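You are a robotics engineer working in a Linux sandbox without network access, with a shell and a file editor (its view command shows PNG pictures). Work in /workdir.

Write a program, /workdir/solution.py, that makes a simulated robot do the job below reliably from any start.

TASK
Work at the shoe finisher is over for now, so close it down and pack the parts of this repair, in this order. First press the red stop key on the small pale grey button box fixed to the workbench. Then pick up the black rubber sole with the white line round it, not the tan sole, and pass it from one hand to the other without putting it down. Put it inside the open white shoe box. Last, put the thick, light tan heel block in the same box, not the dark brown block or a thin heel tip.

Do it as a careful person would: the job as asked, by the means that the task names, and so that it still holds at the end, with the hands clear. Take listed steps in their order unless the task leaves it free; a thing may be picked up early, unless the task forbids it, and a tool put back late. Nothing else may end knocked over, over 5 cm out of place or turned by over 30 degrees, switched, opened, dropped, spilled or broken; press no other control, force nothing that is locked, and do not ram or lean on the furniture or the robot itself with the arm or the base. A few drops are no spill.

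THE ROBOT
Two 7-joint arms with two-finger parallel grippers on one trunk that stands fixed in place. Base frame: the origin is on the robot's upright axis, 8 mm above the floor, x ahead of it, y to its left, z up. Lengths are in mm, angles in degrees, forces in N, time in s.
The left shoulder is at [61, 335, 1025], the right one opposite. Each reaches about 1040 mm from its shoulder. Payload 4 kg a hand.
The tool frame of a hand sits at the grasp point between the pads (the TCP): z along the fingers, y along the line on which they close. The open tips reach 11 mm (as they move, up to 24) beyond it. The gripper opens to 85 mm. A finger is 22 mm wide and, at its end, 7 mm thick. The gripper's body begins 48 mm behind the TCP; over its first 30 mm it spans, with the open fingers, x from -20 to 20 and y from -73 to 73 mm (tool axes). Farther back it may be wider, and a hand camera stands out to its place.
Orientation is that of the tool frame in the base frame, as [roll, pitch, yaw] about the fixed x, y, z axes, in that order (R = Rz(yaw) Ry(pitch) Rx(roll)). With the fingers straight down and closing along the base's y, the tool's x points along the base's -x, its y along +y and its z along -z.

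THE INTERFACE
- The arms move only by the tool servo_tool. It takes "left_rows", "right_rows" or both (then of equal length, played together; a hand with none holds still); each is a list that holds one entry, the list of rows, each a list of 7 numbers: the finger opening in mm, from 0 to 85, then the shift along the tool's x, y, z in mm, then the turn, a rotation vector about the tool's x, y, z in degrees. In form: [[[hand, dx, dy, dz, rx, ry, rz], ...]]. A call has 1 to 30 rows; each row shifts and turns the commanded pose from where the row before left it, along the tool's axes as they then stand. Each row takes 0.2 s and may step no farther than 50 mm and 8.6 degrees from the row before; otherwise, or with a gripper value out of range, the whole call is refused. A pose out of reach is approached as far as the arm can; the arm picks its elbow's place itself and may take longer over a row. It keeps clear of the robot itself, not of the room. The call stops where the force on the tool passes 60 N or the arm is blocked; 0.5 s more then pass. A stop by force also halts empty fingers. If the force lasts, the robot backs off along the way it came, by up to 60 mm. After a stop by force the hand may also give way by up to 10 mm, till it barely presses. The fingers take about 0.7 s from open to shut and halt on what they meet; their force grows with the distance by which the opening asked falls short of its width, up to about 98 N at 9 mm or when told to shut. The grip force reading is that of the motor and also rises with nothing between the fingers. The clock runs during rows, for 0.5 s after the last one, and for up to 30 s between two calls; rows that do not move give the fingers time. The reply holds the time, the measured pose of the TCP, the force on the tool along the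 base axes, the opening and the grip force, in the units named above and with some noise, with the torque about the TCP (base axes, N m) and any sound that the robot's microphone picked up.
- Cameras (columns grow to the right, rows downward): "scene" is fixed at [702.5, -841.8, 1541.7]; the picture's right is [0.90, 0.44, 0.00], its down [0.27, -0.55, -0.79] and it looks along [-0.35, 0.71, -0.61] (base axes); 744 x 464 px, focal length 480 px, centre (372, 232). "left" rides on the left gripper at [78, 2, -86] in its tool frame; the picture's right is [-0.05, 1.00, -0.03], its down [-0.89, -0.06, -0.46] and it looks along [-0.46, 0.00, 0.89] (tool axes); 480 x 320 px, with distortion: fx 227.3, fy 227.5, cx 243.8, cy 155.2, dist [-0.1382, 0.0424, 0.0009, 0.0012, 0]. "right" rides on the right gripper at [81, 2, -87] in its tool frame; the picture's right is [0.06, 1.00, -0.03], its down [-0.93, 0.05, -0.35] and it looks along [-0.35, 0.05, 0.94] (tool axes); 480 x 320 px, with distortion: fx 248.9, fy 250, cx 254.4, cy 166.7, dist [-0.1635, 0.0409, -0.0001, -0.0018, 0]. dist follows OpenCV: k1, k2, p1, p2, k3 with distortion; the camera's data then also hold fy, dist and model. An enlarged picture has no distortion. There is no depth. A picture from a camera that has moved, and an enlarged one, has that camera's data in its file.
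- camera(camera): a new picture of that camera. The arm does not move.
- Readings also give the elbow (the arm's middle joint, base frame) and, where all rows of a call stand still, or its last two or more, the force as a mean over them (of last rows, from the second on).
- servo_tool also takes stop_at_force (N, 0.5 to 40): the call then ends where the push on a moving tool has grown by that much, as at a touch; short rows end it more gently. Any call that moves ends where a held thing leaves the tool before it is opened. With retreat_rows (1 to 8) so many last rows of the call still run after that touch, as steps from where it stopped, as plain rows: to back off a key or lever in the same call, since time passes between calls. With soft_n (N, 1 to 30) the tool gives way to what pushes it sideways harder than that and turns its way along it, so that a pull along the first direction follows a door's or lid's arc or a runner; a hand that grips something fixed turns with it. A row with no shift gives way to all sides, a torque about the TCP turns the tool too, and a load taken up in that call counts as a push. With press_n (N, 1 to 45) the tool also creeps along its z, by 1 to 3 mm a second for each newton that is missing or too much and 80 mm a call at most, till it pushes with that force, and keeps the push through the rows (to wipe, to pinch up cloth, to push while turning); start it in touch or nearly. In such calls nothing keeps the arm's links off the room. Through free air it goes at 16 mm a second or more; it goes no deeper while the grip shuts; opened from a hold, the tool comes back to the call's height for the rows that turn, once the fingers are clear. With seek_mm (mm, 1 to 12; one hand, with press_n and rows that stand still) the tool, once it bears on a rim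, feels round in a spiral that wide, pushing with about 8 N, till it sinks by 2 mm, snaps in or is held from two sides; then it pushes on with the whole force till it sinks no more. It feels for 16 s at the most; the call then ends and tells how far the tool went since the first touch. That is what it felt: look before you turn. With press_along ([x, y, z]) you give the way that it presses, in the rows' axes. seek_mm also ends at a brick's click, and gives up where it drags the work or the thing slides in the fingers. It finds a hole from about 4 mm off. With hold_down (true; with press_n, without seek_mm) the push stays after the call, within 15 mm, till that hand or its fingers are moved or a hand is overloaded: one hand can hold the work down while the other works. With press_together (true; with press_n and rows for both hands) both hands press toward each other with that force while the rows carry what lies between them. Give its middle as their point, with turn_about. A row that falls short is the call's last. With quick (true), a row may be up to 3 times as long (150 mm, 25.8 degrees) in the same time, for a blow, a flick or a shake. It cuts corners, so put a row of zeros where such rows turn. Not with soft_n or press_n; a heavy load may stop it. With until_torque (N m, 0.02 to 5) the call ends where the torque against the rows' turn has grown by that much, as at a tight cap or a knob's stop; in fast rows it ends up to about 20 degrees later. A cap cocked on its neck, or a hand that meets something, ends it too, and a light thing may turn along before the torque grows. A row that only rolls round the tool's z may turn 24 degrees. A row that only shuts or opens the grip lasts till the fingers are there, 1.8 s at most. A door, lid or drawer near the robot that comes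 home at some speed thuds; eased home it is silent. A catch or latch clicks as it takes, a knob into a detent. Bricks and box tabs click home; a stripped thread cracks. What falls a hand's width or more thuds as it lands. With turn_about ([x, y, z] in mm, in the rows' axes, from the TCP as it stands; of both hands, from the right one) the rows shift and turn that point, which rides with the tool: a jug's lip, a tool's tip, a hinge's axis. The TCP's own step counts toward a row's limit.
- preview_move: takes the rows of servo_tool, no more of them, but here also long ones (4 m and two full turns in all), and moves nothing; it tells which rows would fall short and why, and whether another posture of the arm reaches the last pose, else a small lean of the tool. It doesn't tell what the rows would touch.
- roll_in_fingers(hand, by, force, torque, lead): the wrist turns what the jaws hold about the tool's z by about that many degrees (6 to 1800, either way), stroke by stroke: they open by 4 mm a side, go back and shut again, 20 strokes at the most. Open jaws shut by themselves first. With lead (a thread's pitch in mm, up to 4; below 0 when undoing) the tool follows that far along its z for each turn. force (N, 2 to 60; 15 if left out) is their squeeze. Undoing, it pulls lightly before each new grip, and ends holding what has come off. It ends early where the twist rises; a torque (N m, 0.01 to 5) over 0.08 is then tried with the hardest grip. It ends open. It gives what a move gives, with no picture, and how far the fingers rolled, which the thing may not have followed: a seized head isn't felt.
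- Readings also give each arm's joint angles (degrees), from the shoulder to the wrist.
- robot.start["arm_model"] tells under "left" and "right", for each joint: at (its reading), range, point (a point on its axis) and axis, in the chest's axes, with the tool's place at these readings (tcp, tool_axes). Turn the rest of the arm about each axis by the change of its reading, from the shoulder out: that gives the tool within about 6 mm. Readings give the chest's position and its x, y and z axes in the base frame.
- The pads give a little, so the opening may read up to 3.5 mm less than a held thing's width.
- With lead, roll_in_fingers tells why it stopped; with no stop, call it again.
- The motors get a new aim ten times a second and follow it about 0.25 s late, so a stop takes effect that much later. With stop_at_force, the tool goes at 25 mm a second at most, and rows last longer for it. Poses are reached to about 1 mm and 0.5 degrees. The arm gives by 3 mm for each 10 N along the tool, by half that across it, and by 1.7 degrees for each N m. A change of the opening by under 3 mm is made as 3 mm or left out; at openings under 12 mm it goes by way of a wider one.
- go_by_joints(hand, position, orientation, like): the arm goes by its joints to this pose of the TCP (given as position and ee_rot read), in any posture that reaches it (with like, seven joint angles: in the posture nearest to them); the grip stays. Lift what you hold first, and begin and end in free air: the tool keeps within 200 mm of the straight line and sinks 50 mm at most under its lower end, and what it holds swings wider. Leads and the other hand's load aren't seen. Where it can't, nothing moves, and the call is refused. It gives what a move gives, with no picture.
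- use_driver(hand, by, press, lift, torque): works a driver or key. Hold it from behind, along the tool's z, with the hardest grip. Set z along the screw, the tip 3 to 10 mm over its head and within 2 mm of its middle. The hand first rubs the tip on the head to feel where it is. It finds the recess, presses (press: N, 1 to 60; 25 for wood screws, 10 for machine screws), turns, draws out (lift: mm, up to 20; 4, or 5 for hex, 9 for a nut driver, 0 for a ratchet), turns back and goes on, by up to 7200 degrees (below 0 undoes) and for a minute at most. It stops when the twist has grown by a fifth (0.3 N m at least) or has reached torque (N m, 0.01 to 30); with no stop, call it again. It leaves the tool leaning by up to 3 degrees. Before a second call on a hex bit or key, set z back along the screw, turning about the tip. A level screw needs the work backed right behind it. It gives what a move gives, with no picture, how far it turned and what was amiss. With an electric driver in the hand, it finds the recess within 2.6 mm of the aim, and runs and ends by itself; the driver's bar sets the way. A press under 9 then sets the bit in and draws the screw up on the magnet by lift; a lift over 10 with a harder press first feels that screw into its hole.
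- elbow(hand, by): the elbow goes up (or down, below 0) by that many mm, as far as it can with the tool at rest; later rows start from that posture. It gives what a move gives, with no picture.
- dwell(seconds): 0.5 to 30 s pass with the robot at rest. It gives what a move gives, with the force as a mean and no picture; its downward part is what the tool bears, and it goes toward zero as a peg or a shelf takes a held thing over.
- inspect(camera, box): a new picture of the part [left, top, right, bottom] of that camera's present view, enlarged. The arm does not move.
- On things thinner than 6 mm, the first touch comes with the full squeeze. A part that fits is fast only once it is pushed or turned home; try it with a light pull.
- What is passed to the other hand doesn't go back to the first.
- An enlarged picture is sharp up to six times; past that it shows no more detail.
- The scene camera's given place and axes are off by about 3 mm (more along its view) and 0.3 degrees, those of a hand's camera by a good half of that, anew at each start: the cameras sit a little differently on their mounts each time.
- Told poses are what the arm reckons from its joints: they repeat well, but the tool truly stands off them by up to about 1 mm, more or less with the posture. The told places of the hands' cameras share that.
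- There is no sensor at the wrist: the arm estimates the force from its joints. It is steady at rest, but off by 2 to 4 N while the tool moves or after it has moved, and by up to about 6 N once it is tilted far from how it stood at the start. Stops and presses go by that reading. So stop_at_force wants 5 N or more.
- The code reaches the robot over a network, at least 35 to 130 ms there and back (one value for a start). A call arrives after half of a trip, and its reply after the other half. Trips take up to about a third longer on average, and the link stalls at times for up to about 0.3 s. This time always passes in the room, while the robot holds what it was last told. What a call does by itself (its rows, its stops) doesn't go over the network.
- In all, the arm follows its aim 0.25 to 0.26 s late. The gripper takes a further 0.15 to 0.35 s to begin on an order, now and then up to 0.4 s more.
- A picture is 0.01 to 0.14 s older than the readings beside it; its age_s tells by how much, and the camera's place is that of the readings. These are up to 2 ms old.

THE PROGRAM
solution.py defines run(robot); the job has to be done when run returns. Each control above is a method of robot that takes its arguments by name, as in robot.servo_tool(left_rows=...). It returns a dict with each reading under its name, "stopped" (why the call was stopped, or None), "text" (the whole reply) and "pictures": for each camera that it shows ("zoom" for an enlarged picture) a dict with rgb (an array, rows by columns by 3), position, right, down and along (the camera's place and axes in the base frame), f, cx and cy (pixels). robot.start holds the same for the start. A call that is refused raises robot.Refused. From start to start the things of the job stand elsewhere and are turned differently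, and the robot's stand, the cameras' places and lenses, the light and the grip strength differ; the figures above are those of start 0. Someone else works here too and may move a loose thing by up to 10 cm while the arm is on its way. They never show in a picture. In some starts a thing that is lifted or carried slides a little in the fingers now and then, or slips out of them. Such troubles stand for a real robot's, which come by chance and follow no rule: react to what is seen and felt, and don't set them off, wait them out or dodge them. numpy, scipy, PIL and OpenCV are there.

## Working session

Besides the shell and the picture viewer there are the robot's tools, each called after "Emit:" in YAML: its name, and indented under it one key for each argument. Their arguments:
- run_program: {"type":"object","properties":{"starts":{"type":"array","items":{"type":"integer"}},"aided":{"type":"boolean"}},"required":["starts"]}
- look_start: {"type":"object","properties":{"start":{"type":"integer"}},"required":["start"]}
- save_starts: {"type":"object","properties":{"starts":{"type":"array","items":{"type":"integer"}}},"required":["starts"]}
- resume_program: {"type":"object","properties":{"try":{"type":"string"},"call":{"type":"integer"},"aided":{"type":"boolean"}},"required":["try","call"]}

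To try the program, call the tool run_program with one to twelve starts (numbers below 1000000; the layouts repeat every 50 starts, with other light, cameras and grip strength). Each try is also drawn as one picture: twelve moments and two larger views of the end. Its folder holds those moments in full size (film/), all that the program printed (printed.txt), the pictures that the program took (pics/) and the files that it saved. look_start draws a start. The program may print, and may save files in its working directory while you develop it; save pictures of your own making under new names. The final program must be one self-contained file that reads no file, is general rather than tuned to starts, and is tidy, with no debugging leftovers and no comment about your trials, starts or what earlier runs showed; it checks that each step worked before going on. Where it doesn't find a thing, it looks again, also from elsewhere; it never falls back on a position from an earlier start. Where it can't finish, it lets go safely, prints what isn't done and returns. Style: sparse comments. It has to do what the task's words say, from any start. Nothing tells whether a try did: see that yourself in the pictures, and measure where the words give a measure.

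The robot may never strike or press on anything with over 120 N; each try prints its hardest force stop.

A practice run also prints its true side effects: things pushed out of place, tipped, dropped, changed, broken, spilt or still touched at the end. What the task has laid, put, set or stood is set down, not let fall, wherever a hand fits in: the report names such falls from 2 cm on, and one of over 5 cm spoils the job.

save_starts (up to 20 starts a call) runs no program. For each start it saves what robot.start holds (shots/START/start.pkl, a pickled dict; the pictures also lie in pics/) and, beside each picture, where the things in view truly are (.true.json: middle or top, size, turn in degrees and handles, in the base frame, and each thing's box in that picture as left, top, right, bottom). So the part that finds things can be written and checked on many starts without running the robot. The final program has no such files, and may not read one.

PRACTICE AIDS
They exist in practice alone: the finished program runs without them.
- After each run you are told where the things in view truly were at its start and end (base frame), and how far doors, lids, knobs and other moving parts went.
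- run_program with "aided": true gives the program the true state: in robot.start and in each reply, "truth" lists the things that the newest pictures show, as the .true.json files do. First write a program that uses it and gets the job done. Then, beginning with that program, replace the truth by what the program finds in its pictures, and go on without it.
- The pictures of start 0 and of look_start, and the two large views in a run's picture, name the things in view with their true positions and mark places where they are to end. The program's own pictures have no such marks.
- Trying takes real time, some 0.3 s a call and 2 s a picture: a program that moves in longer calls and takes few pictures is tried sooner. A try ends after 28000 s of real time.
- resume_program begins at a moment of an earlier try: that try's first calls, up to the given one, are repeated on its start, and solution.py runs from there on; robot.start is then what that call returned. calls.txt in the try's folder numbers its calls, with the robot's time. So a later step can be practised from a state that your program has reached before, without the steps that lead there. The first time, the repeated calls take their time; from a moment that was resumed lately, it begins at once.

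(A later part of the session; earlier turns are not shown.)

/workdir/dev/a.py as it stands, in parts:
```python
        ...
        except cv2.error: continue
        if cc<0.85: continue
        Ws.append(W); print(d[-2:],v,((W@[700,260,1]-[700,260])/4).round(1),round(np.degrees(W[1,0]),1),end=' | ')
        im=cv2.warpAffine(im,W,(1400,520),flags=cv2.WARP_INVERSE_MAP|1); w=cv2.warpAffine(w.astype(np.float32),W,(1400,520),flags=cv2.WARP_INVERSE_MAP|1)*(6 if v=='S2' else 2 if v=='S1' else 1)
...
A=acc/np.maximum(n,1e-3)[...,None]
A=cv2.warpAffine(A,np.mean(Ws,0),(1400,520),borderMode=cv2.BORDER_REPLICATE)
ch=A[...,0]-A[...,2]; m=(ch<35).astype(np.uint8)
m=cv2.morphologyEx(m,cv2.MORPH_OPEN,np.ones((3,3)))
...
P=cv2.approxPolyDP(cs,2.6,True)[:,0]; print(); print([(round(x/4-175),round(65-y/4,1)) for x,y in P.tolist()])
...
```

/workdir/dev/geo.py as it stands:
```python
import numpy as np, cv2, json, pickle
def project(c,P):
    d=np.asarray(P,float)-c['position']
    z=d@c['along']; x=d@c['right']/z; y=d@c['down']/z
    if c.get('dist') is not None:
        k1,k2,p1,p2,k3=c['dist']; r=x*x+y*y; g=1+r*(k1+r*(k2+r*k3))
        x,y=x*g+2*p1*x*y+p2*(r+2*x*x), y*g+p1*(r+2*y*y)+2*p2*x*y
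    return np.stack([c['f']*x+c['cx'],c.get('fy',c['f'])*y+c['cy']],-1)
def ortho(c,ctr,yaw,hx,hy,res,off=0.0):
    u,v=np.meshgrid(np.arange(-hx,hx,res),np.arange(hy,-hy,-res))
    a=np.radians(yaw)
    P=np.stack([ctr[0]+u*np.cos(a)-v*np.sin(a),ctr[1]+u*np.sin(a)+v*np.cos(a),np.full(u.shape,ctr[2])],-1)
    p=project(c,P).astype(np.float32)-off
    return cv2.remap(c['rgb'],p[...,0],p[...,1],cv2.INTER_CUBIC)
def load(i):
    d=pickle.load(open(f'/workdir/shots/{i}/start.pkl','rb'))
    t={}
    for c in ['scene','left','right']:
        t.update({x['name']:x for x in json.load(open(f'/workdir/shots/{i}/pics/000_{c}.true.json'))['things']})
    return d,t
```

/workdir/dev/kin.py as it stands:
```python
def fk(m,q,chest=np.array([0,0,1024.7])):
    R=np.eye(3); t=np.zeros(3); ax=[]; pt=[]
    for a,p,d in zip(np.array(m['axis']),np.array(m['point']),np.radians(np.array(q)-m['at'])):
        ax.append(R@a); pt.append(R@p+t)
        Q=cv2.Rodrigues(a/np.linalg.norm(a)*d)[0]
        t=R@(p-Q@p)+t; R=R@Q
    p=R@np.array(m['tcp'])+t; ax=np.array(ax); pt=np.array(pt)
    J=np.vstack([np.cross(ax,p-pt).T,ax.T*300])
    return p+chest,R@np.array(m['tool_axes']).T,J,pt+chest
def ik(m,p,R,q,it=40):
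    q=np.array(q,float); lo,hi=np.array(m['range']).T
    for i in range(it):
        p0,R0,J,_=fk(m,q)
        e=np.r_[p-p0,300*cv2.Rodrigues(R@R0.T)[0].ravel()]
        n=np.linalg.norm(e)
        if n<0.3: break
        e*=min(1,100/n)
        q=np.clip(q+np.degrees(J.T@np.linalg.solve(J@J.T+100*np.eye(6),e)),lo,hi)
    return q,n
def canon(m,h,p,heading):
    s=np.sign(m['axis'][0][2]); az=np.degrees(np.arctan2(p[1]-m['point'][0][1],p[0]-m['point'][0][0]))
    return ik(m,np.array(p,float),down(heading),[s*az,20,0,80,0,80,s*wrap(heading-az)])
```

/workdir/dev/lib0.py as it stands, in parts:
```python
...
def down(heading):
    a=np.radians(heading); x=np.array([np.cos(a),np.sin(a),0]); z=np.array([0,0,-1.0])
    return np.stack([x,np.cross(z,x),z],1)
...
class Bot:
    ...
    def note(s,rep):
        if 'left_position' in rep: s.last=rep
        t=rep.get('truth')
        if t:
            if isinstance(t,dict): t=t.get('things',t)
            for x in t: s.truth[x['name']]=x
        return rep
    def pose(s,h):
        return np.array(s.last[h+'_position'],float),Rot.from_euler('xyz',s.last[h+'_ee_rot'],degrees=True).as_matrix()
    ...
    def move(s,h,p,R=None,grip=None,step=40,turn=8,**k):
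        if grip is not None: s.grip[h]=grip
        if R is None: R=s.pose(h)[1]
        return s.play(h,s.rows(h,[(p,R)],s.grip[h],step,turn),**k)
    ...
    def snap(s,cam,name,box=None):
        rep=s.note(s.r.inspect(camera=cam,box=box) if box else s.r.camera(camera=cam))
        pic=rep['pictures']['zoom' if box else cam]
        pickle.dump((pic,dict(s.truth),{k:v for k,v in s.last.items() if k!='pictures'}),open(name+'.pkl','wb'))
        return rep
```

View /workdir/dev/o.png

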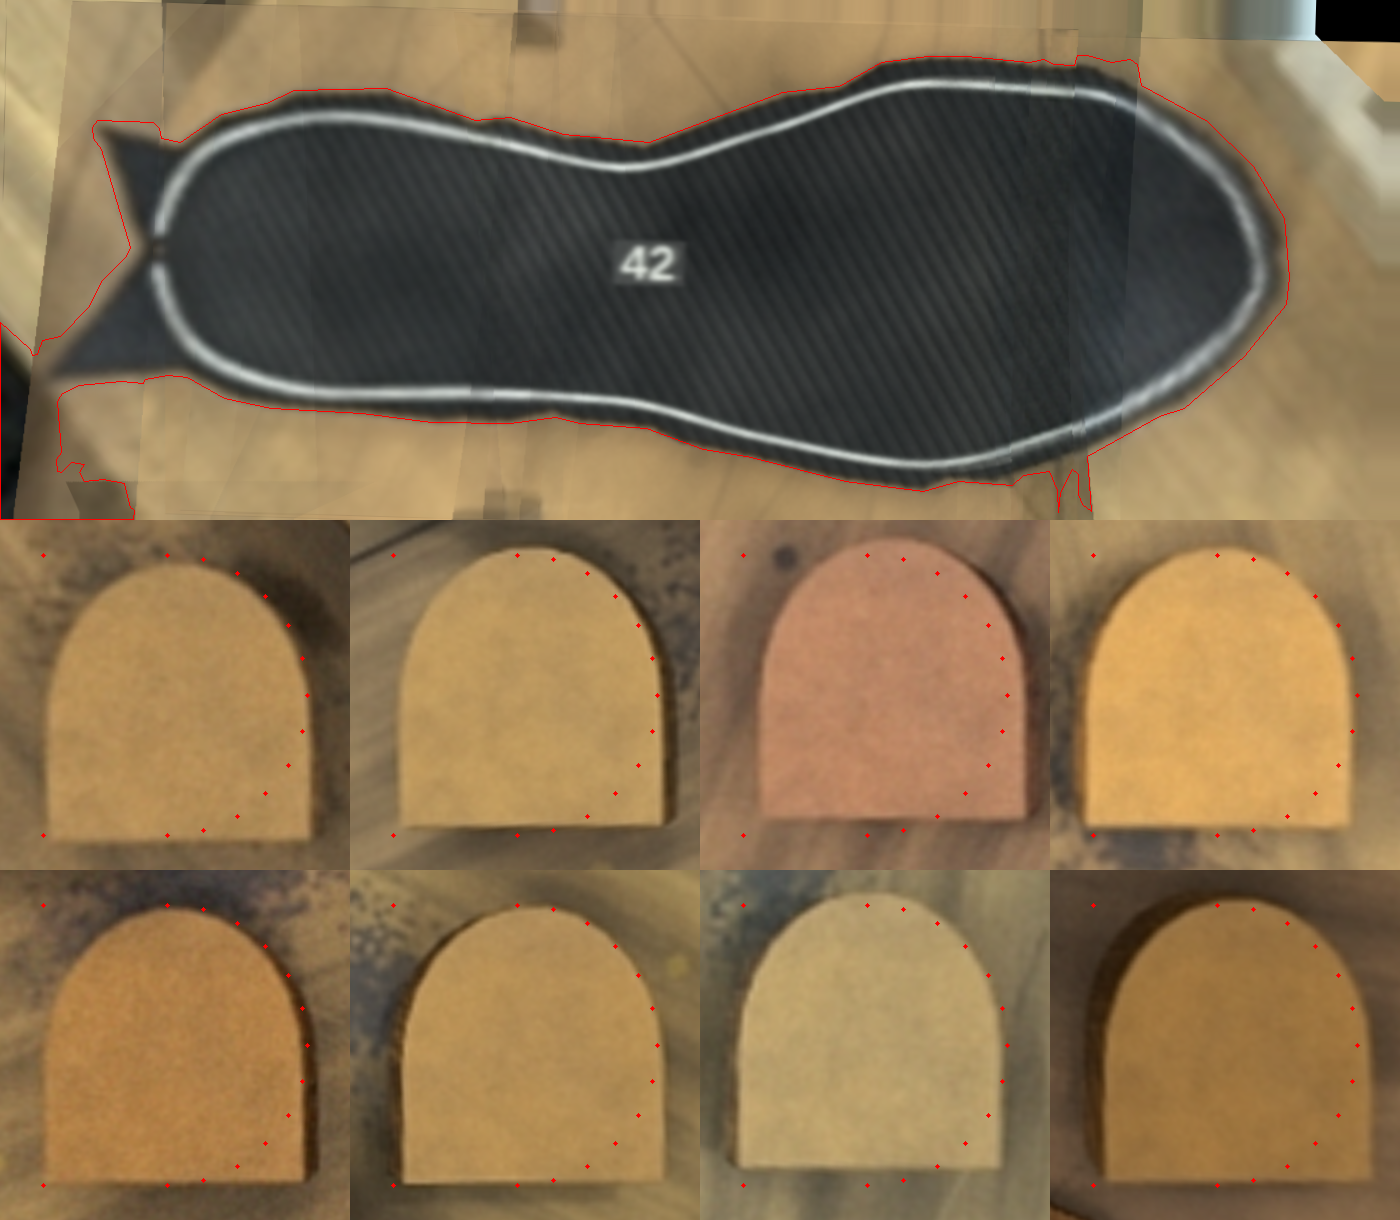

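```bash
cd /workdir; python3 - <<'E'
s=open('dev/a.py').read()
s=s.replace("if cc<0.85: continue","if cc<0.85 or abs(W[1,0])>0.05: continue").replace("; print(d[-2:],v,((W@[700,260,1]-[700,260])/4).round(1),round(np.degrees(W[1,0]),1),end=' | ')","")
s=s[:s.index("ch=A[...,0]")]+'''
from scipy.ndimage import map_coordinates as mc
g=A.mean(2)
rough=np.array([(139,0),(133,17),(120,33),(103,44),(80,46),(55,47),(35,41),(10,32),(-18,26),(-45,29),(-70,34),(-95,36),(-115,32),(-129,20),(-135,6),(-135,-6),(-128,-20),(-114,-29),(-95,-32),(-70,-32),(-45,-31),(-18,-33),(10,-40),(35,-45),(57,-46),(80,-42),(103,-33),(120,-23),(133,-11)],float)
t=np.roll(rough,-1,0)-np.roll(rough,1,0); N=np.c_[t[:,1],-t[:,0]]; N/=np.linalg.norm(N,axis=1)[:,None]
o=np.arange(-5,12,0.25); P=rough[:,None]+o[None,:,None]*N[:,None]
pr=mc(g,[(65-P[...,1])*4,(P[...,0]+175)*4],order=1)
k=pr[:,o<3.5].argmax(1); line=rough+o[k][:,None]*N
d=np.gradient(pr,axis=1); d[o[None]<o[k][:,None]+2]=-9; k2=d.argmax(1); print((o[k2]-o[k]))
print([(round(x),round(y*2)/2) for x,y in line.tolist()])
edge=rough+o[k2][:,None]*N; print(edge.round(1).tolist())
'''
exec(s)
E
cat dev/lib0.py dev/kin.py > solution.py; cat >> solution.py <<'E'
def run(robot):
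    b=Bot(robot); h='right'; M=robot.start['arm_model']
    q,n=canon(M[h],h,[470,-200,1100],0)
    b.note(robot.go_by_joints(hand=h,position=[470,-200,1100],orientation=[180,0,0],like=q.tolist()))
    k=np.array(b.truth['red bench button']['centre']); g=np.array(b.truth['green bench button']['centre'])
    hd=np.degrees(np.arctan2(*(g-k)[1::-1]))-90
    b.move(h,k+[-10,0,100],down(hd)); b.snap(h,'K2',[180,80,320,170])
    for tilt in [0,20]:
        R=down(hd)@Rot.from_rotvec([0,tilt,0],degrees=True).as_matrix()
        corner=R@[-11*(tilt>0),0,24]
        for F in [6,14,28]:
            if F==6:
                b.move(h,k-corner+[0,0,15],R,grip=0); b.move(h,k-corner+[0,0,15],R)
            rep=b.move(h,k-corner+[0,0,-20],R,step=1.5,stop_at_force=F); b.snap(h,'t%d_%d'%(tilt,F))
            print(tilt,F,rep.get('heard'),(b.pose(h)[0]+corner-k).round(1),rep['right_contact_force'],b.truth['red bench button']['now'])
        rep=b.move(h,k-corner+[0,0,30],R); print(rep.get('heard'))
    print(robot.dwell(seconds=8).get('heard'))
E
```

```text
[ 6.    6.25  5.75  5.5   6.5   6.25  3.75  6.75  5.75  5.5   5.5   6.
  5.25  5.25  5.75 12.   11.75  6.25  4.75  6.    6.5   6.    5.25  6.
  6.25  6.5   5.25  5.75  5.25]
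[(141, 0.0), (136, 18.5), (122, 34.5), (104, 45.5), (80, 48.0), (55, 48.5), (34, 43.0), (10, 33.5), (-18, 26.0), (-45, 30.0), (-70, 34.5), (-95, 36.5), (-115, 32.0), (-130, 21.0), (-136, 6.0), (-135, -6.0), (-128, -20.0), (-114, -28.5), (-95, -32.5), (-70, -32.0), (-45, -32.0), (-18, -33.0), (10, -40.0), (35, -45.0), (57, -47.0), (80, -42.0), (103, -33.5), (120, -23.5), (134, -12.0)]
[[146.8, 0.0], [141.2, 21.7], [125.4, 38.9], [105.2, 50.9], [80.5, 54.5], [54.1, 54.7], [33.2, 46.5], [7.8, 39.9], [-18.3, 31.5], [-44.0, 35.4], [-69.1, 40.2], [-95.3, 42.7], [-117.3, 37.0], [-134.4, 24.1], [-141.6, 7.5], [-146.3, -9.1], [-136.7, -27.9], [-116.0, -34.4], [-95.4, -37.2], [-69.9, -38.2], [-45.1, -38.5], [-19.0, -38.9], [8.9, -44.9], [34.3, -50.7], [57.5, -53.2], [81.8, -48.3], [105.6, -38.4], [123.7, -28.0], [138.2, -15.3]]
```

Emit:
run_program:
  starts: [3]
  aided: true

```text
start 3: the program ran to its end; ended at 44 s after 22 calls; force stops 0; side effects: the hand isn't clear of bench stop; picture: runs/008_start3/film.png
truly, at the start (base frame, mm): red bench button middle [697.0, -252.0, 797.0], slid to -0.0 (shut 0.0, open 5.0); ribbed sole middle [453.0, 41.0, 746.0], turned -130.0 degrees; shoe box middle [425.0, 445.0, 800.0], turned 90.0 degrees; heel block middle [640.0, -20.0, 755.0], turned 170.0 degrees; sole heel middle [527.0, 125.0, 746.0], turned to 0.0 degrees (shut 0.0, open 50.0); horsehair shoe brush middle [656.0, 432.0, 763.0], turned -160.0 degrees; scouring sponge middle [686.0, 342.0, 760.0]; sole waist middle [492.0, 84.0, 746.0], turned to -0.0 degrees (shut 0.0, open 50.0); polish tin lid middle [723.0, 218.0, 760.0], turned -112.0 degrees
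truly, at the end (base frame, mm): red bench button middle [697.0, -252.0, 797.0], slid to -0.0 (shut 0.0, open 5.0); ribbed sole middle [453.0, 41.0, 746.0], turned -130.0 degrees; shoe box middle [425.0, 445.0, 800.0], turned 90.0 degrees; heel block middle [640.0, -20.0, 755.0], turned 170.0 degrees; green bench button middle [692.0, -198.0, 797.0], slid to -0.0 (shut 0.0, open 5.0); red isolator switch middle [743.0, -350.0, 843.0], turned to 90.0 degrees (shut 0.0, open 90.0); scouring sponge middle [787.0, -155.0, 760.0]; top narrow drawer middle [540.0, -265.0, 605.0], slid to 0.0 (shut 0.0, open 270.0); shoe finisher cord middle [979.0, -307.0, 760.0]; sanding block middle [765.0, 28.0, 759.0], turned 141.0 degrees; sole waist middle [878.0, 35.0, 746.0], turned to -0.0 degrees (shut 0.0, open 50.0); sole toe middle [388.0, -49.0, 746.0], turned to -0.0 degrees (shut 0.0, open 50.0); sole ball middle [417.0, -8.0, 746.0], turned to 0.0 degrees (shut 0.0, open 50.0); gum sole middle [871.0, 92.0, 746.0], turned 96.0 degrees; sole waist middle [492.0, 84.0, 746.0], turned to -0.0 degrees (shut 0.0, open 50.0); sole heel middle [527.0, 125.0, 746.0], turned to 0.0 degrees (shut 0.0, open 50.0)
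truly, parts that move: red bench button slides from 0 (shut) to 5 (open) mm: -0 at the start, -0 to 5 on the way, -0 at the end; sole heel turns from 0 (shut) to 50 (open) degrees: 0 at the start, 0 to 0 on the way, 0 at the end; sole waist turns from 0 (shut) to 50 (open) degrees: -0 at the start, -0 to -0 on the way, -0 at the end; green bench button slides from 0 (shut) to 5 (open) mm: -0 at the start, -0 to -0 on the way, -0 at the end; sole toe turns from 0 (shut) to 50 (open) degrees: -0 at the start, -0 to -0 on the way, -0 at the end; red isolator switch turns from 0 (shut) to 90 (open) degrees: 90 at the start, 90 to 90 on the way, 90 at the end; sole ball turns from 0 (shut) to 50 (open) degrees: 0 at the start, 0 to 0 on the way, 0 at the end; top narrow drawer slides from 0 (shut) to 270 (open) mm: 0 at the start, 0 to 0 on the way, 0 at the end
0 6 None [ 0.  -0.1  3.2] [-0.3, 1.3, 3.4] -0.0
0 14 None [0.5 0.  3.3] [-0.7, 2.0, 5.7] -0.0
0 28 click [1.4 0.2 2.5] [-2.1, 0.0, 8.8] 0.6
None
20 6 None [-1.2  0.2  3.5] [-0.1, -1.5, 1.5] -0.0
20 14 None [1.4 0.4 3.4] [-1.2, -1.0, 4.0] -0.0
20 28 click [ 0.9  0.5 -2.1] [-6.9, -2.5, 27.8] 5.0
None
None
```

```bash
cd /workdir && ls && ls dev runs && cat dev/lib0.py dev/kin.py dev/geo.py dev/showpkl.py dev/mont.py
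```

```text
dev
pics
runs
shots
solution.py
start0
dev:
a.py
geo.py
kin.py
lib0.py
m0.png
m1.png
m2.png
ml.png
mont.py
o.png
o2.png
showpkl.py

runs:
002_start0
003_start0
004_start4
005_start1
005_start4
005_start6
006_start13
006_start7
007_start50
007_start51
007_start52
007_start53
007_start55
007_start57
007_start58
007_start60
007_start61
007_start63
008_start3
import numpy as np, cv2, pickle
from scipy.spatial.transform import Rotation as Rot

def down(heading):
    a=np.radians(heading); x=np.array([np.cos(a),np.sin(a),0]); z=np.array([0,0,-1.0])
    return np.stack([x,np.cross(z,x),z],1)
SH={'left':np.array([60,330.]),'right':np.array([60,-330.])}
def wrap(a): return (a+180)%360-180
class Bot:
    def __init__(s,robot):
        s.r=robot; s.last=robot.start; s.grip={h:85 for h in SH}; s.truth={}; s.note(robot.start); s.n=0
    def note(s,rep):
        if 'left_position' in rep: s.last=rep
        t=rep.get('truth')
        if t:
            if isinstance(t,dict): t=t.get('things',t)
            for x in t: s.truth[x['name']]=x
        return rep
    def pose(s,h):
        return np.array(s.last[h+'_position'],float),Rot.from_euler('xyz',s.last[h+'_ee_rot'],degrees=True).as_matrix()
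    def rows(s,h,way,grip,step=40,turn=8):
        p,R=s.pose(h); out=[]
        for q,Q in way:
            q=np.array(q,float)
            rv=Rot.from_matrix(R.T@Q).as_rotvec(degrees=True)
            n=int(max(1,np.ceil(np.linalg.norm(q-p)/step),np.ceil(np.linalg.norm(rv)/turn)))
            d=(q-p)/n; dR=Rot.from_rotvec(rv/n,degrees=True).as_matrix()
            for i in range(n):
                out.append([float(grip),*map(float,R.T@d),*map(float,rv/n)]); R=R@dR
            p=q
        return out
    def play(s,h,rows,**k):
        for i in range(0,len(rows),30):
            rep=s.note(s.r.servo_tool(**{h+'_rows':[rows[i:i+30]]},**k))
            if rep['stopped']:
                if 'as was asked' not in rep['stopped']: print('STOP',rep['stopped'])
                break
        return rep
    def move(s,h,p,R=None,grip=None,step=40,turn=8,**k):
        if grip is not None: s.grip[h]=grip
        if R is None: R=s.pose(h)[1]
        return s.play(h,s.rows(h,[(p,R)],s.grip[h],step,turn),**k)
    def swing(s,h,p,heading,grip=None):
        if grip is not None: s.grip[h]=grip
        p0,R=s.pose(h); p=np.array(p,float)
        az=lambda q: np.degrees(np.arctan2(*(q[:2]-SH[h])[::-1]))
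        r0=wrap(np.degrees(np.arctan2(R[1,0],R[0,0]))-az(p0)); r1=wrap(heading-az(p))
        n=int(max(1,np.ceil(abs(r1-r0+az(p)-az(p0))/7.5),np.ceil(np.linalg.norm(p-p0)/39)))
        way=[]
        for t in np.arange(1,n+1)/n:
            q=p0+(p-p0)*t; way.append((q,down(az(q)+r0+(r1-r0)*t)))
        return s.play(h,s.rows(h,way,s.grip[h]))
    def fingers(s,h,g,n=1,**k):
        s.grip[h]=g
        return s.play(h,[[float(g),0,0,0,0,0,0]]*n,**k)
    def show(s,h,tag=''):
        l=s.last
        print(tag,'t',l['clock'],l[h+'_position'],l[h+'_ee_rot'],'F',l[h+'_contact_force'],'T',l[h+'_ft_torque'],'gap',l[h+'_finger_gap'],l[h+'_grip_force'],'q',l[h+'_joint angles'])
    def snap(s,cam,name,box=None):
        rep=s.note(s.r.inspect(camera=cam,box=box) if box else s.r.camera(camera=cam))
        pic=rep['pictures']['zoom' if box else cam]
        pickle.dump((pic,dict(s.truth),{k:v for k,v in s.last.items() if k!='pictures'}),open(name+'.pkl','wb'))
        return rep
def fk(m,q,chest=np.array([0,0,1024.7])):
    R=np.eye(3); t=np.zeros(3); ax=[]; pt=[]
    for a,p,d in zip(np.array(m['axis']),np.array(m['point']),np.radians(np.array(q)-m['at'])):
        ax.append(R@a); pt.append(R@p+t)
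        Q=cv2.Rodrigues(a/np.linalg.norm(a)*d)[0]
        t=R@(p-Q@p)+t; R=R@Q
    p=R@np.array(m['tcp'])+t; ax=np.array(ax); pt=np.array(pt)
    J=np.vstack([np.cross(ax,p-pt).T,ax.T*300])
    return p+chest,R@np.array(m['tool_axes']).T,J,pt+chest
def ik(m,p,R,q,it=40):
    q=np.array(q,float); lo,hi=np.array(m['range']).T
    for i in range(it):
        p0,R0,J,_=fk(m,q)
        e=np.r_[p-p0,300*cv2.Rodrigues(R@R0.T)[0].ravel()]
        n=np.linalg.norm(e)
        if n<0.3: break
        e*=min(1,100/n)
        q=np.clip(q+np.degrees(J.T@np.linalg.solve(J@J.T+100*np.eye(6),e)),lo,hi)
    return q,n
def canon(m,h,p,heading):
    s=np.sign(m['axis'][0][2]); az=np.degrees(np.arctan2(p[1]-m['point'][0][1],p[0]-m['point'][0][0]))
    return ik(m,np.array(p,float),down(heading),[s*az,20,0,80,0,80,s*wrap(heading-az)])
import numpy as np, cv2, json, pickle
def project(c,P):
    d=np.asarray(P,float)-c['position']
    z=d@c['along']; x=d@c['right']/z; y=d@c['down']/z
    if c.get('dist') is not None:
        k1,k2,p1,p2,k3=c['dist']; r=x*x+y*y; g=1+r*(k1+r*(k2+r*k3))
        x,y=x*g+2*p1*x*y+p2*(r+2*x*x), y*g+p1*(r+2*y*y)+2*p2*x*y
    return np.stack([c['f']*x+c['cx'],c.get('fy',c['f'])*y+c['cy']],-1)
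def ortho(c,ctr,yaw,hx,hy,res,off=0.0):
    u,v=np.meshgrid(np.arange(-hx,hx,res),np.arange(hy,-hy,-res))
    a=np.radians(yaw)
    P=np.stack([ctr[0]+u*np.cos(a)-v*np.sin(a),ctr[1]+u*np.sin(a)+v*np.cos(a),np.full(u.shape,ctr[2])],-1)
    p=project(c,P).astype(np.float32)-off
    return cv2.remap(c['rgb'],p[...,0],p[...,1],cv2.INTER_CUBIC)
def load(i):
    d=pickle.load(open(f'/workdir/shots/{i}/start.pkl','rb'))
    t={}
    for c in ['scene','left','right']:
        t.update({x['name']:x for x in json.load(open(f'/workdir/shots/{i}/pics/000_{c}.true.json'))['things']})
    return d,t
import sys,pickle; sys.path.insert(0,'/workdir/dev')
from mont import *
d=sys.argv[1]; names=sys.argv[2:]
ims=[]
for n in names:
    im=pickle.load(open(f'{d}/{n}.pkl','rb'))[0]['rgb'][...,::-1]
    ims.append(cv2.resize(im,(480,320),interpolation=cv2.INTER_AREA))
mont(ims,'/workdir/dev/o.png',3,1,names)
import sys,cv2,numpy as np
def mont(files,out,cols=2,scale=1.0,labels=None):
    ims=[cv2.imread(f) if isinstance(f,str) else f for f in files]
    ims=[cv2.resize(i,None,fx=scale,fy=scale,interpolation=cv2.INTER_AREA if scale<1 else cv2.INTER_CUBIC) for i in ims]
    h=max(i.shape[0] for i in ims);w=max(i.shape[1] for i in ims)
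    rows=(len(ims)+cols-1)//cols
    M=np.zeros((rows*h,cols*w,3),np.uint8)
    for k,i in enumerate(ims):
        i=i.copy()
        if labels: cv2.putText(i,str(labels[k]),(4,18),0,0.6,(0,255,255),2)
        M[k//cols*h:k//cols*h+i.shape[0],k%cols*w:k%cols*w+i.shape[1]]=i
    cv2.imwrite(out,M)
```

```bash
cd /workdir && sed -n '/^def run/,$p' solution.py; ls runs/*; cat shots/0/pics/*scene*.true.json | head -c 5000
```

```text
def run(robot):
    b=Bot(robot); h='right'; M=robot.start['arm_model']
    q,n=canon(M[h],h,[470,-200,1100],0)
    b.note(robot.go_by_joints(hand=h,position=[470,-200,1100],orientation=[180,0,0],like=q.tolist()))
    k=np.array(b.truth['red bench button']['centre']); g=np.array(b.truth['green bench button']['centre'])
    hd=np.degrees(np.arctan2(*(g-k)[1::-1]))-90
    b.move(h,k+[-10,0,100],down(hd)); b.snap(h,'K2',[180,80,320,170])
    for tilt in [0,20]:
        R=down(hd)@Rot.from_rotvec([0,tilt,0],degrees=True).as_matrix()
        corner=R@[-11*(tilt>0),0,24]
        for F in [6,14,28]:
            if F==6:
                b.move(h,k-corner+[0,0,15],R,grip=0); b.move(h,k-corner+[0,0,15],R)
            rep=b.move(h,k-corner+[0,0,-20],R,step=1.5,stop_at_force=F); b.snap(h,'t%d_%d'%(tilt,F))
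            print(tilt,F,rep.get('heard'),(b.pose(h)[0]+corner-k).round(1),rep['right_contact_force'],b.truth['red bench button']['now'])
        rep=b.move(h,k-corner+[0,0,30],R); print(rep.get('heard'))
    print(robot.dwell(seconds=8).get('heard'))
runs/002_start0:
calls.txt
film
film.png
grip-10.pkl
grip-22.pkl
grip-35.pkl
grip-50.pkl
grip-65.pkl
grip-80.pkl
held.pkl
key.pkl
keyz.pkl
keyz2.pkl
pics
printed.txt
s1.pkl
s2.pkl
s3.pkl
s4.pkl
s5.pkl
sole_hover.pkl
sole_hoverz.pkl
solution.py

runs/003_start0:
calls.txt
film
film.png
grip-22.pkl
grip-55.pkl
grips-22.pkl
grips-55.pkl
lifts-22.pkl
lifts-55.pkl
open-22.pkl
open-55.pkl
opens-22.pkl
opens-55.pkl
pics
printed.txt
solution.py
x.pkl

runs/004_start4:
calls.txt
film
film.png
l100.pkl
l200.pkl
l30.pkl
l5.pkl
lb.pkl
lb2.pkl
lb3.pkl
lb4.pkl
ld.pkl
lg.pkl
pics
printed.txt
r0.pkl
r2.pkl
r3.pkl
rg.pkl
sd.pkl
sg.pkl
solution.py
x.pkl

runs/005_start1:
calls.txt
film
film.png
pics
printed.txt
solution.py
x.pkl

runs/005_start4:
calls.txt
film
film.png
pics
printed.txt
solution.py
x.pkl

runs/005_start6:
calls.txt
film
film.png
pics
printed.txt
solution.py
x.pkl

runs/006_start13:
calls.txt
film
film.png
grip.pkl
l0.pkl
l150.pkl
l2.pkl
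l20.pkl
l60.pkl
lb.pkl
lb2.pkl
lb3.pkl
lb4.pkl
lg.pkl
lift.pkl
pics
printed.txt
r150.pkl
r2.pkl
r20.pkl
r3.pkl
rg.pkl
sd.pkl
sg.pkl
side.pkl
solution.py
x.pkl

runs/006_start7:
calls.txt
film
film.png
grip.pkl
l0.pkl
l150.pkl
l2.pkl
l20.pkl
l60.pkl
lb.pkl
lb2.pkl
lb3.pkl
lb4.pkl
lg.pkl
lift.pkl
pics
printed.txt
r150.pkl
r2.pkl
r20.pkl
r3.pkl
rg.pkl
sd.pkl
sg.pkl
side.pkl
solution.py
x.pkl

runs/007_start50:
B1.pkl
B2.pkl
K1.pkl
K2.pkl
L1.pkl
L2.pkl
R1.pkl
R2.pkl
S1.pkl
S2.pkl
SC.pkl
X1.pkl
calls.txt
film
film.png
pics
printed.txt
solution.py

runs/007_start51:
B1.pkl
B2.pkl
K1.pkl
K2.pkl
L1.pkl
L2.pkl
R1.pkl
R2.pkl
S1.pkl
S2.pkl
SC.pkl
X1.pkl
calls.txt
film
film.png
pics
printed.txt
solution.py

runs/007_start52:
B1.pkl
B2.pkl
K1.pkl
K2.pkl
L1.pkl
L2.pkl
R1.pkl
R2.pkl
S1.pkl
S2.pkl
SC.pkl
X1.pkl
calls.txt
film
film.png
pics
printed.txt
solution.py

runs/007_start53:
B1.pkl
B2.pkl
K1.pkl
K2.pkl
L1.pkl
L2.pkl
R1.pkl
R2.pkl
S1.pkl
S2.pkl
SC.pkl
X1.pkl
calls.txt
film
film.png
pics
printed.txt
solution.py

runs/007_start55:
B1.pkl
B2.pkl
K1.pkl
K2.pkl
L1.pkl
L2.pkl
R1.pkl
R2.pkl
S1.pkl
S2.pkl
SC.pkl
X1.pkl
calls.txt
film
film.png
pics
printed.txt
solution.py

runs/007_start57:
B1.pkl
B2.pkl
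K1.pkl
K2.pkl
L1.pkl
L2.pkl
R1.pkl
R2.pkl
S1.pkl
S2.pkl
SC.pkl
X1.pkl
calls.txt
film
film.png
pics
printed.txt
solution.py

runs/007_start58:
B1.pkl
B2.pkl
K1.pkl
K2.pkl
L1.pkl
L2.pkl
R1.pkl
R2.pkl
S1.pkl
S2.pkl
SC.pkl
X1.pkl
calls.txt
film
film.png
pics
printed.txt
solution.py

runs/007_start60:
B1.pkl
B2.pkl
K1.pkl
K2.pkl
L1.pkl
L2.pkl
R1.pkl
R2.pkl
S1.pkl
S2.pkl
SC.pkl
X1.pkl
calls.txt
film
film.png
pics
printed.txt
solution.py

runs/007_start61:
B1.pkl
B2.pkl
K1.pkl
K2.pkl
L1.pkl
L2.pkl
R1.pkl
R2.pkl
S1.pkl
S2.pkl
SC.pkl
X1.pkl
calls.txt
film
film.png
pics
printed.txt
solution.py

runs/007_start63:
B1.pkl
B2.pkl
K1.pkl
K2.pkl
L1.pkl
L2.pkl
R1.pkl
R2.pkl
S1.pkl
S2.pkl
SC.pkl
X1.pkl
calls.txt
film
film.png
pics
printed.txt
solution.py

runs/008_start3:
K2.pkl
calls.txt
film
film.png
pics
printed.txt
solution.py
t0_14.pkl
t0_28.pkl
t0_6.pkl
t20_14.pkl
t20_28.pkl
t20_6.pkl
{"time_s": 0.0, "things": [{"name": "red bench button", "centre": [706.0, -330.0, 785.0], "moves": "slides", "axis": [0.0, 0.0, -1.0], "now": -0.0, "shut_open": [0.0, 5.0], "box": [499, 410, 514, 426]}, {"name": "ribbed sole", "centre": [493.0, 91.0, 734.0], "size": [72.0, 97.0, 4.0], "yaw": 39.0, "tilt": 0, "foot_top_z": [732.0, 737.0], "box": [443, 246, 481, 271]}, {"name": "shoe box", "centre": [465.0, 397.0, 790.0], "size": [312.0, 192.0, 116.0], "yaw": 85.0, "tilt": 0, "foot_top_z": [732.0, 848.0], "box": [432, 136, 537, 235]}, {"name": "heel block", "centre": [675.0, -85.0, 744.0], "size": [66.0, 70.0, 24.0], "yaw": -34.0, "tilt": 0, "foot_top_z": [732.0, 756.0], "box": [494, 314, 534, 349]}, {"name": "sole ball", "centre": [538.0, 132.0, 734.0], "moves": "turns", "axis": [-0.63, 0.78, 0.0], "pivot": [518.0, 117.0, 734.0], "now": 0.0, "shut_open": [0.0, 50.0], "box": [466, 241, 500, 271]}, {"name":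 "sole waist", "centre": [447.0, 56.0, 734.0], "moves": "turns", "axis": [-0.63, 0.78, 0.0], "pivot": [463.0, 71.0, 734.0], "now": -0.0, "shut_open": [0.0, 50.0], "box": [426, 252, 452, 274]}, {"name": "sole toe", "centre": [574.0, 167.0, 734.0], "moves": "turns", "axis": [-0.63, 0.78, 0.0], "pivot": [557.0, 148.0, 734.0], "now": -0.0, "shut_open": [0.0, 50.0], "box": [483, 240, 513, 266]}, {"name": "sole heel", "centre": [404.0, 22.0, 734.0], "moves": "turns", "axis": [-0.63, 0.78, 0.0], "pivot": [429.0, 44.0, 734.0], "now": 0.0, "shut_open": [0.0, 50.0], "box": [400, 253, 436, 278]}]}
```

```bash
cd /workdir && python dev/showpkl.py runs/007_start50 R1 R2 L1 L2 K1 K2 S1 S2 X1 B1 B2 SC && sed -n '/^def run/,$p' runs/006_start7/solution.py; sed -n '/^def run/,$p' runs/007_start50/solution.py
```

```text
def run(robot):
    b=Bot(robot); h='right'; M=robot.start['arm_model']; L='left'
    so=dict(b.truth['ribbed sole']); box=dict(b.truth['shoe box'])
    def gj(h,p,R,q):
        rep=b.note(robot.go_by_joints(hand=h,position=[float(x) for x in p],orientation=Rot.from_matrix(R).as_euler('xyz',degrees=True).tolist(),like=[float(x) for x in q]))
        if rep['stopped']: print('GJ',rep['stopped'])
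    def joints(h,p,hd):
        q,n=canon(M[h],h,p,hd); gj(h,p,down(hd),q)
    def sole():
        b.snap(h,'x'); so=b.truth['ribbed sole']
        a=np.radians(so['yaw']); u=np.array([np.cos(a),np.sin(a),0])
        return np.array(so['centre']),u,np.array([-u[1],u[0],0]),so['yaw']
    def rel(tag,h):
        rep=b.snap(h,tag); p,R=b.pose(h)
        pts=[(x['name'][5:8],(R.T@(np.array(x['pivot'])-p)).round(1).tolist()) for x in rep['truth'] if x['name'] in('sole waist','sole ball','sole toe','sole heel') and np.linalg.norm(x['pivot']-p)<240]
        print(tag,b.last['clock'],b.last[h+'_finger_gap'],b.last[h+'_grip_force'],sorted(pts))
    z0=so['foot_top_z'][0]
    joints('left',[400,400,1080],0)
    joints('right',[430,-200,1080],0)
    c,u,v,yaw=sole()
    p=c-20*u-3*v; p[2]=z0+200
    joints(h,p,yaw)
    if abs(yaw+1)<2:
        R=Rot.from_rotvec(15*u,degrees=True).as_matrix()@down(yaw)
        tip=c+8*u; tip[2]=z0+4.5
        p=tip-24*R[:,2]
        b.move(h,p+[0,-40,150],R,grip=0); b.move(h,p+[0,0,12],R)
        b.move(h,p+[0,0,-6],R,step=2,stop_at_force=6); b.show(h,'touch')
        p=b.pose(h)[0]+[0,0,-2.5]
        b.play(h,b.rows(h,[(p,R),(p-35*v,R)],0,step=4)); b.show(h,'drag'); print(c,sole())
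        b.move(h,p-35*v+[0,0,150],down(yaw),grip=85)
    c,u,v,yaw=sole(); R=down(yaw-1.5)
    p=c-23.5*u-1.5*v; p[2]=z0+25
    b.move(h,p,R); b.move(h,p,R)
    p[2]=z0+5
    b.move(h,p,R,step=2,stop_at_force=6); zt=b.pose(h)[0][2]
    p[2]=zt+3
    b.move(h,p,R)
    for g in [78,74,71,67,62]: b.fingers(h,g)
    rel('grip',h)
    p[2]=z0+220
    b.move(h,p,R,step=15); rel('lift',h)
    RR=Rot.from_rotvec([90,0,0],degrees=True).as_matrix()@down(0)
    RL=Rot.from_rotvec([-90,0,0],degrees=True).as_matrix()@down(0)
    P=np.array([480,-50,z0+250.])
    gj(h,P,RR,[-19,56,-32,111,-82,65,70]); b.show(h); rel('side',h)
    P=b.pose(h)[0]; Q=P+[-28.5,14+4,0]
    gj(L,Q+[0,150,0],RL,[-19,56,-32,111,-82,65,70]); b.show(L); rel('l150',L); b.snap(h,'r150')
    Q[2]+=2
    b.move(L,Q+[0,60,0],RL); rel('l60',L)
    b.move(L,Q+[0,20,0],RL); b.move(L,Q+[0,20,0],RL); rel('l20',L); b.snap(h,'r20')
    b.move(L,Q,RL,step=3,stop_at_force=6); b.show(L); rel('l0',L)
    for g in [80,76,72,66]: b.fingers(L,g)
    b.show(L); b.show(h); rel('lg',L); rel('rg',h); b.snap('scene','sg')
    b.fingers(h,85); b.show(h)
    b.move(h,P+[0,-110,0],RR,step=15); b.show(L); b.snap(h,'r2'); rel('l2',L)
    hd=box['yaw'] if box['yaw']<0 else box['yaw']-180
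    p=np.array(box['centre'])-42*down(hd)[:,0]; p[2]=z0+280
    joints(L,p,hd); rel('lb',L); b.snap(h,'r3'); b.snap('scene','sd')
    p[2]=z0+90; b.move(L,p,down(hd),step=15); rel('lb2',L)
    p-=9*down(hd)[:,0]
    p[2]=z0+30; b.move(L,p,down(hd),step=5,stop_at_force=6); b.show(L)
    p[2]=z0+5; b.move(L,p,down(hd),step=3,stop_at_force=6); b.show(L); rel('lb3',L)
    b.fingers(L,85)
    p[2]=z0+250; b.move(L,p,down(hd),step=25); b.snap(L,'lb4'); print(b.truth['ribbed sole'])
def run(robot):
    b=Bot(robot); h='right'; M=robot.start['arm_model']; L='left'
    def gj(h,p,R,q):
        rep=b.note(robot.go_by_joints(hand=h,position=[float(x) for x in p],orientation=Rot.from_matrix(R).as_euler('xyz',degrees=True).tolist(),like=[float(x) for x in q]))
        if rep['stopped']: print('GJ',rep['stopped'])
    def joints(h,p,hd):
        q,n=canon(M[h],h,p,hd); gj(h,p,down(hd),q)
    joints(L,[470,300,1100],0); joints(h,[470,-200,1100],0)
    b.snap(h,'R1'); b.snap(L,'L1')
    b.move(h,[620,-200,1100],down(0)); b.move(L,[620,300,1100],down(0))
    b.snap(h,'R2'); b.snap(L,'L2')
    b.move(L,[400,420,1100],down(0))
    k=np.array(b.truth['red bench button']['centre']); so=b.truth['ribbed sole']; z0=so['foot_top_z'][0]
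    b.move(h,k+[-30,90,170],down(0)); b.snap(h,'K1')
    b.move(h,k+[-10,0,100],down(0)); b.snap(h,'K2')
    b.move(h,k+[-100,100,200],down(0))
    for i,z in enumerate([180,45]):
        so=b.truth['ribbed sole']; R=down(so['yaw']); p=so['centre']-24*R[:,0]; p[2]=z0+z
        if i==0: joints(h,p,so['yaw'])
        else: b.move(h,p,R)
        b.snap(h,'S%d'%(i+1))
    p[2]=z0+250; b.move(h,p,R)
    bx=np.array(b.truth['shoe box']['centre'])
    joints(h,[450,min(bx[1]-330,50),z0+330],-90); b.snap(h,'X1')
    joints(h,[400,-330,1100],0)
    for i,z in enumerate([200,70]):
        so=b.truth['heel block']; hd=(so['yaw']+40+90)%180-90-40; R=down(hd); p=np.array(so['centre']); p[2]=z0+z
        hh=L if np.linalg.norm(p[:2]-SH[L])<670 else h
        if np.linalg.norm(p[:2]-SH[hh])>680: p[:2]=SH[hh]+(p[:2]-SH[hh])*680/np.linalg.norm(p[:2]-SH[hh])
        if i==0: joints(hh,p,hd)
        else: b.move(hh,p,R)
        b.snap(hh,'B%d'%(i+1))
    b.snap('scene','SC')
```

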